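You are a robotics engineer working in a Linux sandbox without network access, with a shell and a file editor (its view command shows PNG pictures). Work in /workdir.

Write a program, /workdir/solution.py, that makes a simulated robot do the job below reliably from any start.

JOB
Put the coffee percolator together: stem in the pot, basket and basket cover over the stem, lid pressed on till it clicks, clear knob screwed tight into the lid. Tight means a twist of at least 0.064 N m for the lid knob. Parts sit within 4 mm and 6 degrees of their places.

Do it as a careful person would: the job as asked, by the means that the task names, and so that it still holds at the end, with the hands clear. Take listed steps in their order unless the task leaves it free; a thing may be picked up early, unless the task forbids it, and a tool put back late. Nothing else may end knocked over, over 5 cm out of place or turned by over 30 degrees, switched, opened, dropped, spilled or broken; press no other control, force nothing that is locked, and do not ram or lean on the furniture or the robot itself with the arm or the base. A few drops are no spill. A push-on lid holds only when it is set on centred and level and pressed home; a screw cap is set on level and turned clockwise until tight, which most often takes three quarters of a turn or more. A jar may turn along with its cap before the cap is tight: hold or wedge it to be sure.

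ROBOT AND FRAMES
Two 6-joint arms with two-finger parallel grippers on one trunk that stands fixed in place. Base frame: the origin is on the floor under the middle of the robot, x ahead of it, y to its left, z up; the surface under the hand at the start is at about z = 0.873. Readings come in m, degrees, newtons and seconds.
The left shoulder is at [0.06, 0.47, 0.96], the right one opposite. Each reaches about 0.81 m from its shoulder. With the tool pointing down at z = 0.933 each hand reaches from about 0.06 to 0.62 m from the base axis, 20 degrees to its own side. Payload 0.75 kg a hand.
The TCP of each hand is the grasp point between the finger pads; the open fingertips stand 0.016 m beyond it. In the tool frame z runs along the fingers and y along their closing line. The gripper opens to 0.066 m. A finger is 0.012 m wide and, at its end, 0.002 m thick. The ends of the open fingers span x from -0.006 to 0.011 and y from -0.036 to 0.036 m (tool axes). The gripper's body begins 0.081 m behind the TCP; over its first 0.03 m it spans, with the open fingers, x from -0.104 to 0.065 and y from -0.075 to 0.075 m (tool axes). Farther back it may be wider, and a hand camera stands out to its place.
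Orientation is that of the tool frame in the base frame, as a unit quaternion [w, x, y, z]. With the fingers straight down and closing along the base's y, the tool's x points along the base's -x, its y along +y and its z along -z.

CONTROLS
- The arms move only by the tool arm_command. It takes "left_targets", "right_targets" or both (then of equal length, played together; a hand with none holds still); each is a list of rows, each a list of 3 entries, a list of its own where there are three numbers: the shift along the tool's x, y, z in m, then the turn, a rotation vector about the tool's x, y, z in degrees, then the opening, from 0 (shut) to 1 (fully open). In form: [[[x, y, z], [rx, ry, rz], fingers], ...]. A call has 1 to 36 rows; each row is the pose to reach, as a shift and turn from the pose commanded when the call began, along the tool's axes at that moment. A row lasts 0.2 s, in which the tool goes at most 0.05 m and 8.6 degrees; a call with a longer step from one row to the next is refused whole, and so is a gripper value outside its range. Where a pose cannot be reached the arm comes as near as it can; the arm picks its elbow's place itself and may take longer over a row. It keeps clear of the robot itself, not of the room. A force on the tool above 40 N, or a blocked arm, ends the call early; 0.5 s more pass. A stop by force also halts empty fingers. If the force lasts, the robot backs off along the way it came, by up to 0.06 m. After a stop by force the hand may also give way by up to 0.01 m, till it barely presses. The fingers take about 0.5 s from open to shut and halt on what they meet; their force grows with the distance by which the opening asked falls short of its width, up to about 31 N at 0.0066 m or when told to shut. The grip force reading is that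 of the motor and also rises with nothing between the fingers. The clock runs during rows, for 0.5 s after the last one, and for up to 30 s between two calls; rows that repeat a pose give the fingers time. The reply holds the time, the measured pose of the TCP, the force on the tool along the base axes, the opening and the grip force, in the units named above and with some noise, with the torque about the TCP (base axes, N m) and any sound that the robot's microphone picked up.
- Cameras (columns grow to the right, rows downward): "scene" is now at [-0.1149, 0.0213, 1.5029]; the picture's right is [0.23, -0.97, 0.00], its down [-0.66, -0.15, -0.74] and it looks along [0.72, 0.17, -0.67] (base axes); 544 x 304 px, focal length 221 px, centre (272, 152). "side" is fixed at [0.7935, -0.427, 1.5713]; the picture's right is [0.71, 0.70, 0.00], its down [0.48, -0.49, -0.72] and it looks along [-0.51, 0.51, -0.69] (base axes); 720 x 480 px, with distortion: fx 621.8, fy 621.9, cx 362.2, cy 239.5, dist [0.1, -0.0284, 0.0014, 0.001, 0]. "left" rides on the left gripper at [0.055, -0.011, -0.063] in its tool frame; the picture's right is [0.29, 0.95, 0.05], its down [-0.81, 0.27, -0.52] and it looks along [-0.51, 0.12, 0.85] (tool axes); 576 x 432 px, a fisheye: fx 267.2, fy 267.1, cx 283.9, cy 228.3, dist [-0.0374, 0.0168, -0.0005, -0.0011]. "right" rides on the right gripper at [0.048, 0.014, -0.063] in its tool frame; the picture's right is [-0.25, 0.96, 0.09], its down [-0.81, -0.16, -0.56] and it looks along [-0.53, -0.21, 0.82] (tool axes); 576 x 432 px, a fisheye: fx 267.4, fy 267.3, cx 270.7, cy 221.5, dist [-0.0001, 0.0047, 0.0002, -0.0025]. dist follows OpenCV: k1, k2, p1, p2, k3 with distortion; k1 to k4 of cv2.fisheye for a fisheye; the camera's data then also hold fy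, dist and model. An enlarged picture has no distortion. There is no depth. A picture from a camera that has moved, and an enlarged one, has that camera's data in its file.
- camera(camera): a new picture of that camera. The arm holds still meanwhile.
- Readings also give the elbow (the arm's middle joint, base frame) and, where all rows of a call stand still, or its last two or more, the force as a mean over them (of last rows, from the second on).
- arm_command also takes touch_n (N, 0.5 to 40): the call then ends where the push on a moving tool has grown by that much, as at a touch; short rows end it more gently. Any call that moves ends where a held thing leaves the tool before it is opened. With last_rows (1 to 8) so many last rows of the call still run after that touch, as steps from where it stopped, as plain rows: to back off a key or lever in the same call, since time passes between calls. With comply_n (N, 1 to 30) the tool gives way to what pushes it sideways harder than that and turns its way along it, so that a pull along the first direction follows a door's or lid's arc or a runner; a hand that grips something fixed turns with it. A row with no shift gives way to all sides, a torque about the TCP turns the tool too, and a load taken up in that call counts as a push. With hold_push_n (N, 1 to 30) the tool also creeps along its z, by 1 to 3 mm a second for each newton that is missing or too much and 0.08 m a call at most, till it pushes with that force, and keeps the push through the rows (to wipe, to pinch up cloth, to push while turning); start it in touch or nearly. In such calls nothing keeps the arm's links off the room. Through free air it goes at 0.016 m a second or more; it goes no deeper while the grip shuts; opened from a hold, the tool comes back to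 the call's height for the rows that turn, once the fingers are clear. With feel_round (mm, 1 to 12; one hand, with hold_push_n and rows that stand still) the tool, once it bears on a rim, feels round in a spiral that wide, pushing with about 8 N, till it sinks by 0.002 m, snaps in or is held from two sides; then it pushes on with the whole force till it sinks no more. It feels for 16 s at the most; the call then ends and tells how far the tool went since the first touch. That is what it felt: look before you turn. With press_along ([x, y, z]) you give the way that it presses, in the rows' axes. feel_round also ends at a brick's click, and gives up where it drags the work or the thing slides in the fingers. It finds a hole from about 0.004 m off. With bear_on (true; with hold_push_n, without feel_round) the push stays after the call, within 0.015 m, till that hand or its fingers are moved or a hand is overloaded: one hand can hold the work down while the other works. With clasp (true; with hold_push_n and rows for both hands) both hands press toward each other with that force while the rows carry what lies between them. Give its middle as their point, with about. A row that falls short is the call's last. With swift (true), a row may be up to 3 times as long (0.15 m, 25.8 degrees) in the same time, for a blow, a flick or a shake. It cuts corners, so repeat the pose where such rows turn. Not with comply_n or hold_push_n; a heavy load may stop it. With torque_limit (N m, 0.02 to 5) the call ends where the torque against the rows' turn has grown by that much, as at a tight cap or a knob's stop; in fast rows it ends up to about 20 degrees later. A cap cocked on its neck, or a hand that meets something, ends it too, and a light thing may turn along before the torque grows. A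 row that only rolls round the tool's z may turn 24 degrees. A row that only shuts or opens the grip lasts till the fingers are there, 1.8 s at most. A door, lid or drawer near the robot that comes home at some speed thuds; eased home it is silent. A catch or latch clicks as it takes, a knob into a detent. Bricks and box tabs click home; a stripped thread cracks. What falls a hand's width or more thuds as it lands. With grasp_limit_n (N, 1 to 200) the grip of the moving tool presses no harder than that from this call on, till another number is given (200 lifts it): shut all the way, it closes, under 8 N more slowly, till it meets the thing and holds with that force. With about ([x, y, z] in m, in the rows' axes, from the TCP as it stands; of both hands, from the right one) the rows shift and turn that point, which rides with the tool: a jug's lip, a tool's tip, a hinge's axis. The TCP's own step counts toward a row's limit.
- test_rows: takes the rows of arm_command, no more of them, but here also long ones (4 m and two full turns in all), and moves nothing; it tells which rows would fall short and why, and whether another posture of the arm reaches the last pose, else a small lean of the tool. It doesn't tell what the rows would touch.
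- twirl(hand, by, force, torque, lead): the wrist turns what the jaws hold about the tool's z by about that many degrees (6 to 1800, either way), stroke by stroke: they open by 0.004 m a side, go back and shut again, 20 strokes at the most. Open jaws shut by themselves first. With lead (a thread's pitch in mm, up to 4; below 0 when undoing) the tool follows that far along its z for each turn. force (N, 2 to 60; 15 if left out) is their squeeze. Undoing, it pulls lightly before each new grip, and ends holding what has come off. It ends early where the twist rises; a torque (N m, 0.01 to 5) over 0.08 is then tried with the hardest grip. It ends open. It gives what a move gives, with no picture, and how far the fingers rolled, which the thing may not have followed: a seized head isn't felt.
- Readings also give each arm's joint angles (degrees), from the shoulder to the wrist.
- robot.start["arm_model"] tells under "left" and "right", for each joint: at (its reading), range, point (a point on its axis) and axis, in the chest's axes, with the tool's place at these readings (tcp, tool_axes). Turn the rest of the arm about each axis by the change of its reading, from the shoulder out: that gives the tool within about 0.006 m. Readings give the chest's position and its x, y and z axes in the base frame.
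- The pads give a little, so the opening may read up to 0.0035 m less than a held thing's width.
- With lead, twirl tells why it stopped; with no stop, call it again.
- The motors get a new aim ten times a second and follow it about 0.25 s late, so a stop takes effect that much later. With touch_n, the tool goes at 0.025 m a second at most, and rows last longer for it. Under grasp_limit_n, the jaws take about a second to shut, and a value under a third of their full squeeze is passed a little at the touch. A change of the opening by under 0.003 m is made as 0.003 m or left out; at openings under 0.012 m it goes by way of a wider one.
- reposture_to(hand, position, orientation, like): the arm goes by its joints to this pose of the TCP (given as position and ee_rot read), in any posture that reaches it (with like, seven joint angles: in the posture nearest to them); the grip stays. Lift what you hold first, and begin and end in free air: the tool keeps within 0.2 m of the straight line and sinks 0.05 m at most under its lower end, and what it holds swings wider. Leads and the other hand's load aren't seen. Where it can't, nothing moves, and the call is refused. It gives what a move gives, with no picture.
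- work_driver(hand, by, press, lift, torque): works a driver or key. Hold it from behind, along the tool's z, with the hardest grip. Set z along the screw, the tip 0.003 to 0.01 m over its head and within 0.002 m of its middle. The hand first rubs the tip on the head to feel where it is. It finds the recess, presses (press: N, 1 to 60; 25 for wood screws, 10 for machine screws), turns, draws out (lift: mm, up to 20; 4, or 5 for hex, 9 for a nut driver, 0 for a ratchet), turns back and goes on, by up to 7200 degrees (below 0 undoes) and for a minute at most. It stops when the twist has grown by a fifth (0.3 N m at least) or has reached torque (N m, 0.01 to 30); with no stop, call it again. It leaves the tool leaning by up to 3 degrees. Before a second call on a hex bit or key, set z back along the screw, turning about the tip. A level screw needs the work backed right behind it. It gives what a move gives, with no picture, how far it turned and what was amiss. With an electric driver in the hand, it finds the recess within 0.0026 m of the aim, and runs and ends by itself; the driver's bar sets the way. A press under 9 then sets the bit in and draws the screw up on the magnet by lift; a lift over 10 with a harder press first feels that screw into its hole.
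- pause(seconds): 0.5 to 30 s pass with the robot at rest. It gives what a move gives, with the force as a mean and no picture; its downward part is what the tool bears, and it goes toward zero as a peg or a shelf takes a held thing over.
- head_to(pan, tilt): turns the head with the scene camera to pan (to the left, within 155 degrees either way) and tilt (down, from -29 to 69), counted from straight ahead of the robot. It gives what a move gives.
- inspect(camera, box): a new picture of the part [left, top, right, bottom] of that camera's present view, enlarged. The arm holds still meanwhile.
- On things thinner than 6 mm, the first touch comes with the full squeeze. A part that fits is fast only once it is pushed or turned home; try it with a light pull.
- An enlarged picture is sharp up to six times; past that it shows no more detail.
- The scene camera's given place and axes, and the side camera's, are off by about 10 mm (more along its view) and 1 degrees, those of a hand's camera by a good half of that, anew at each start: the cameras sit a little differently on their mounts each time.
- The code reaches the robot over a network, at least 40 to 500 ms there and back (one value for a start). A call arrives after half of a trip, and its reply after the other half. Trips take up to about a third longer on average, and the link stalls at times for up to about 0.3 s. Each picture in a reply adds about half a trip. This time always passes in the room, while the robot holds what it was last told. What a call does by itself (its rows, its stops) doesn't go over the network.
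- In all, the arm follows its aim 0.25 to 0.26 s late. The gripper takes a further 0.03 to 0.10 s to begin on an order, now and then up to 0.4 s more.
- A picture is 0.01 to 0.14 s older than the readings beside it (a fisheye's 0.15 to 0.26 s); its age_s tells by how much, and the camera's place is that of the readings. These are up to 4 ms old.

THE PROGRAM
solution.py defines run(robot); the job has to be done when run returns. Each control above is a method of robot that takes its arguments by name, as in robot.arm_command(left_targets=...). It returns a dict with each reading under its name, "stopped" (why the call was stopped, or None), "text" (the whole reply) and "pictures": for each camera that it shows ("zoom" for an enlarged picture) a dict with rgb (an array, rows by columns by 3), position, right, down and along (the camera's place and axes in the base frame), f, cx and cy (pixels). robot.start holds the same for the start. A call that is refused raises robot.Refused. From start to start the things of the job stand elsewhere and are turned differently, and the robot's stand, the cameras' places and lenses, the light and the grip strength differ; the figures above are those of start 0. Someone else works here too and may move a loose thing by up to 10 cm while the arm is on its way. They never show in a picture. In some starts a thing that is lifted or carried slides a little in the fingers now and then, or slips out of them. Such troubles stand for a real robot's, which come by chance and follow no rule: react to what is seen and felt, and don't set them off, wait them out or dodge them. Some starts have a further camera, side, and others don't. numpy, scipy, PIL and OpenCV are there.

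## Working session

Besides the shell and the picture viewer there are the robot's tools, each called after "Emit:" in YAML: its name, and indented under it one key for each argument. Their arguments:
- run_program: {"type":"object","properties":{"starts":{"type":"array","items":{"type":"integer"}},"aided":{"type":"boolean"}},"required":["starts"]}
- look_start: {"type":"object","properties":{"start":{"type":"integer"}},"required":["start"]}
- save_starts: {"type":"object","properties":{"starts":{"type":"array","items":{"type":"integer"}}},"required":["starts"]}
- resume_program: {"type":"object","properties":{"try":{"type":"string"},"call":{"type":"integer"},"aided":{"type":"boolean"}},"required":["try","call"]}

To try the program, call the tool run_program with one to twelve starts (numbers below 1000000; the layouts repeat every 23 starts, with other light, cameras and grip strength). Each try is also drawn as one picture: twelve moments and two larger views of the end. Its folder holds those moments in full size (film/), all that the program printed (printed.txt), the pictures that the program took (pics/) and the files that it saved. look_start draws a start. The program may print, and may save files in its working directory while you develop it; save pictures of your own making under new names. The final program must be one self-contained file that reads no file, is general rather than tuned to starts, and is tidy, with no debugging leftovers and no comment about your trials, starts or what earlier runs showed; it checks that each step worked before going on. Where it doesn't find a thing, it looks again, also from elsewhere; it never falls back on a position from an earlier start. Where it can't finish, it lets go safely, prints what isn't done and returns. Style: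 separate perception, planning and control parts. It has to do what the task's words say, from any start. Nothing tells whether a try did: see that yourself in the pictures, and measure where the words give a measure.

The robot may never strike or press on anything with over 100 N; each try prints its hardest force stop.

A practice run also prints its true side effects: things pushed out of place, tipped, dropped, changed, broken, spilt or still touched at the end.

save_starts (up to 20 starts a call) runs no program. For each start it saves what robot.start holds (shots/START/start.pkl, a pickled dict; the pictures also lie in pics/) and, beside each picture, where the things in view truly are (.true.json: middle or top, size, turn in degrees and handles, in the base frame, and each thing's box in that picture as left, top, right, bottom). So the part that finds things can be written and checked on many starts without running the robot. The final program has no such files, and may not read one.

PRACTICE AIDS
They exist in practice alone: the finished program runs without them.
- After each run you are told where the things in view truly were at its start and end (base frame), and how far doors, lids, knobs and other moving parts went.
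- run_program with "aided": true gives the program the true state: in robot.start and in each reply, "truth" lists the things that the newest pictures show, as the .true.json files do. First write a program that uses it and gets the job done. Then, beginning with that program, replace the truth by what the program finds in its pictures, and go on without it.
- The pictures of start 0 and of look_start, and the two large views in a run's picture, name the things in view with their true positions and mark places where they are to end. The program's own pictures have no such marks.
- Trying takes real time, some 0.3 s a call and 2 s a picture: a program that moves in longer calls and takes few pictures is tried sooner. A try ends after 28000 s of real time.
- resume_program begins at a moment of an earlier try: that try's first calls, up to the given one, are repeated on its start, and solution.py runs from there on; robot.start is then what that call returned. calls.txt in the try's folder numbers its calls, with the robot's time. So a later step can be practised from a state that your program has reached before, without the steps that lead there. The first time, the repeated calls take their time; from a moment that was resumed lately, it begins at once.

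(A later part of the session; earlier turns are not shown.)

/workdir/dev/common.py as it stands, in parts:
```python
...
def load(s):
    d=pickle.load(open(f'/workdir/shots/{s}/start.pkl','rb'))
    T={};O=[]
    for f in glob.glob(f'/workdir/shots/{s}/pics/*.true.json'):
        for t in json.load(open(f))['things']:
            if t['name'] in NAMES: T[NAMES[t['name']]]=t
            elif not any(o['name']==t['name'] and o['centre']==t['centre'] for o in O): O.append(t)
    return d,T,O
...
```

```bash
cd /workdir && for d in runs/085_*; do echo "$d printed=$(wc -c < $d/printed.txt) same=$(cmp -s $d/solution.py solution.py && echo y) head_to at: $(grep head_to $d/calls.txt | cut -d' ' -f1 | tr '\n' ' ') scene pics at: $(python3 - $d <<'E'
import sys,glob,json
o=[]
for f in sorted(glob.glob(sys.argv[1]+'/pics/*_zoom.json')+glob.glob(sys.argv[1]+'/pics/*_scene.json')):
    j=json.load(open(f))
    if j.get('position',[0,0,0])[2]>1.42: o.append(int(f.split('/')[-1][:3]))
print([x for x in o if x>12])
E
)"; done
```

```text
runs/085_start268 printed=0 same=y head_to at: 3  scene pics at: [45, 46, 47, 48, 54, 55, 56, 57]
runs/085_start269 printed=0 same=y head_to at: 3  scene pics at: [42, 43, 44, 45, 51, 52, 53, 54]
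runs/085_start270 printed=0 same=y head_to at: 3  scene pics at: [39, 40, 41, 42, 48, 49, 50, 51]
runs/085_start271 printed=0 same=y head_to at: 3  scene pics at: [49, 50, 51, 52, 58, 59, 60, 61]
runs/085_start272 printed=0 same=y head_to at: 3  scene pics at: [45, 46, 47, 48, 54, 55, 56, 57]
runs/085_start273 printed=0 same=y head_to at: 3  scene pics at: [46, 47, 48, 49, 76, 77, 78, 79]
runs/085_start274 printed=0 same=y head_to at: 3  scene pics at: [38, 39, 40, 41, 60, 61, 62, 63]
runs/085_start275 printed=0 same=y head_to at: 3  scene pics at: [49, 50, 51, 52, 60, 61, 62, 63]
runs/085_start276 printed=0 same=y head_to at: 3  scene pics at: [43, 44, 45, 46, 52, 53, 54, 55]
runs/085_start277 printed=0 same=y head_to at: 3  scene pics at: [45, 46, 47, 48, 54, 55, 56, 57]
runs/085_start278 printed=0 same=y head_to at: 3  scene pics at: [43, 44, 45, 46, 52, 53, 54, 55, 234, 235, 236, 237]
runs/085_start279 printed=0 same=y head_to at: 3  scene pics at: [50, 51, 52, 53, 59, 60, 61, 62]
```

View /workdir/runs/085_start278/film.png

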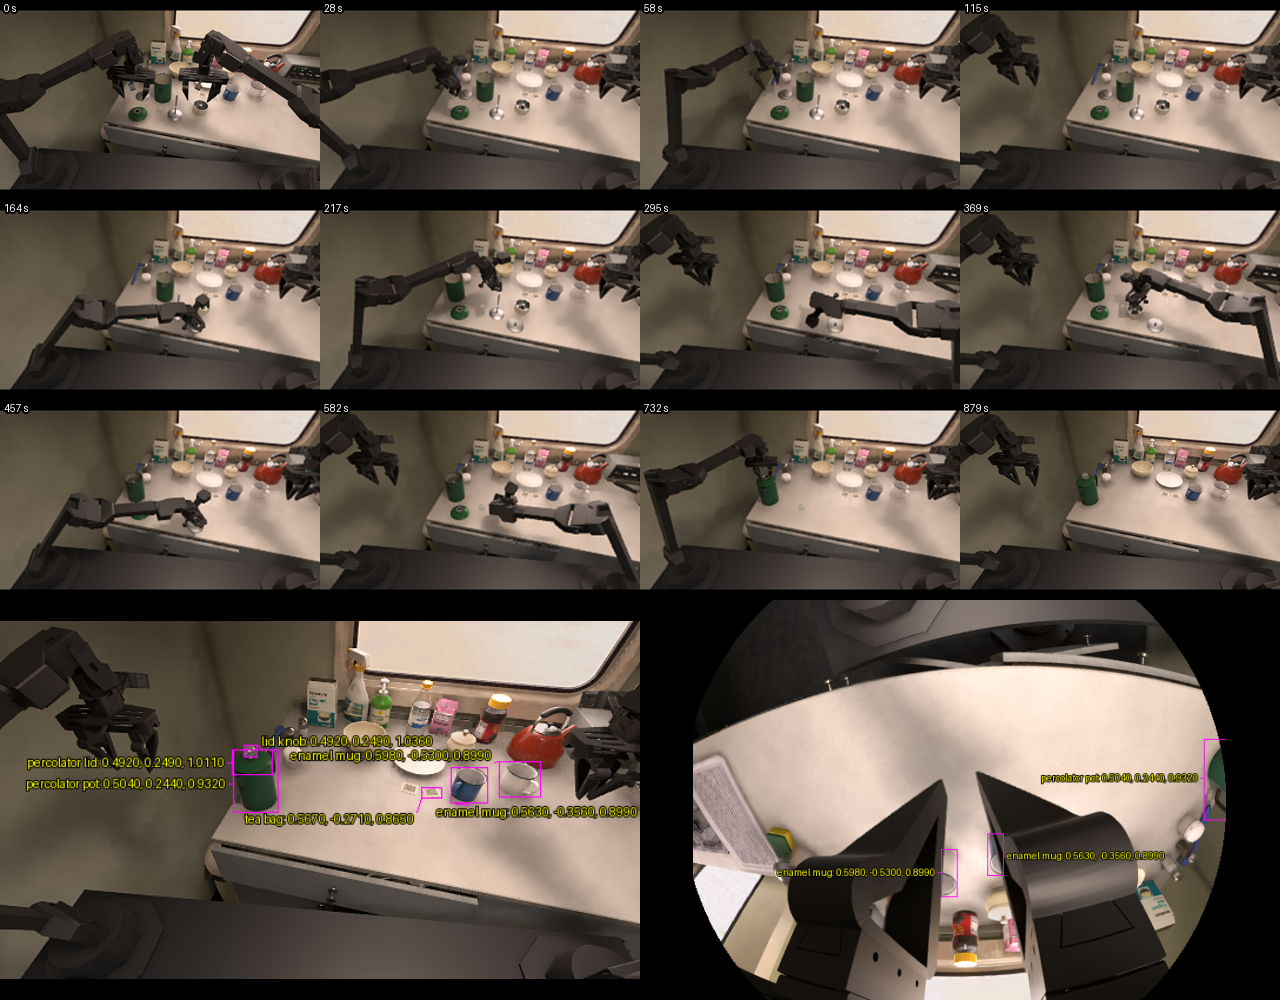

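```bash
cd /workdir && python3 - <<'E'
import glob,cv2,numpy as np
fs=[f for f in sorted(glob.glob('runs/085_start278/pics/*.png')) if 205<=int(f.split('/')[-1][:3])<=300][:30]
T=[]
for f in fs:
    im=cv2.resize(cv2.imread(f),(230,180),interpolation=cv2.INTER_AREA); cv2.putText(im,f.split('/')[-1][:3],(4,16),0,.55,(0,0,255),2); T.append(im)
T+=[T[0]*0]*(-len(T)%6)
cv2.imwrite('dev/sheet278.png',np.vstack([np.hstack(T[i:i+6]) for i in range(0,len(T),6)]))
E
md5sum solution.py snap/solution_final5.py; grep -n "#" solution.py | grep -iv "^[0-9]*:# ---" | grep -i "start \|trial\|debug\|todo\|earlier run" | head
```

```text
eb434449613c21626a418f4e7714c0ef  solution.py
eb434449613c21626a418f4e7714c0ef  snap/solution_final5.py
```

View /workdir/dev/sheet278.png

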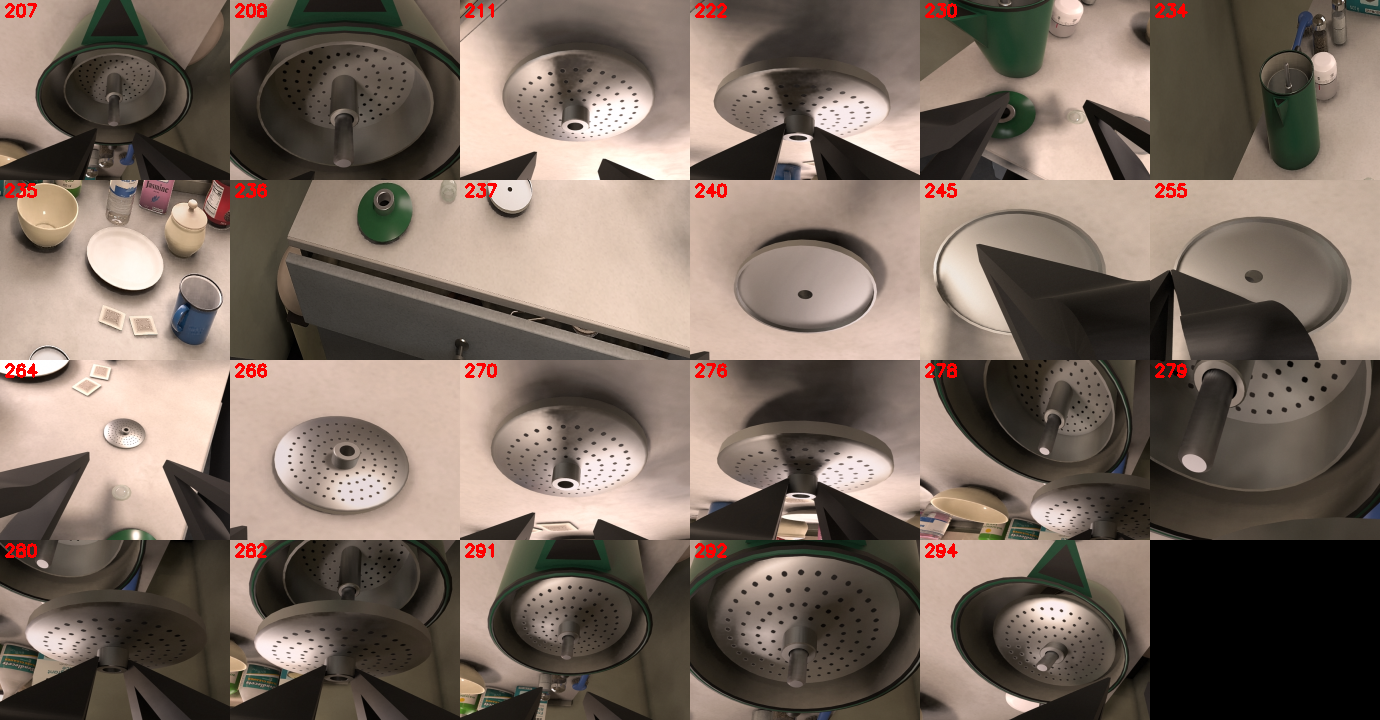

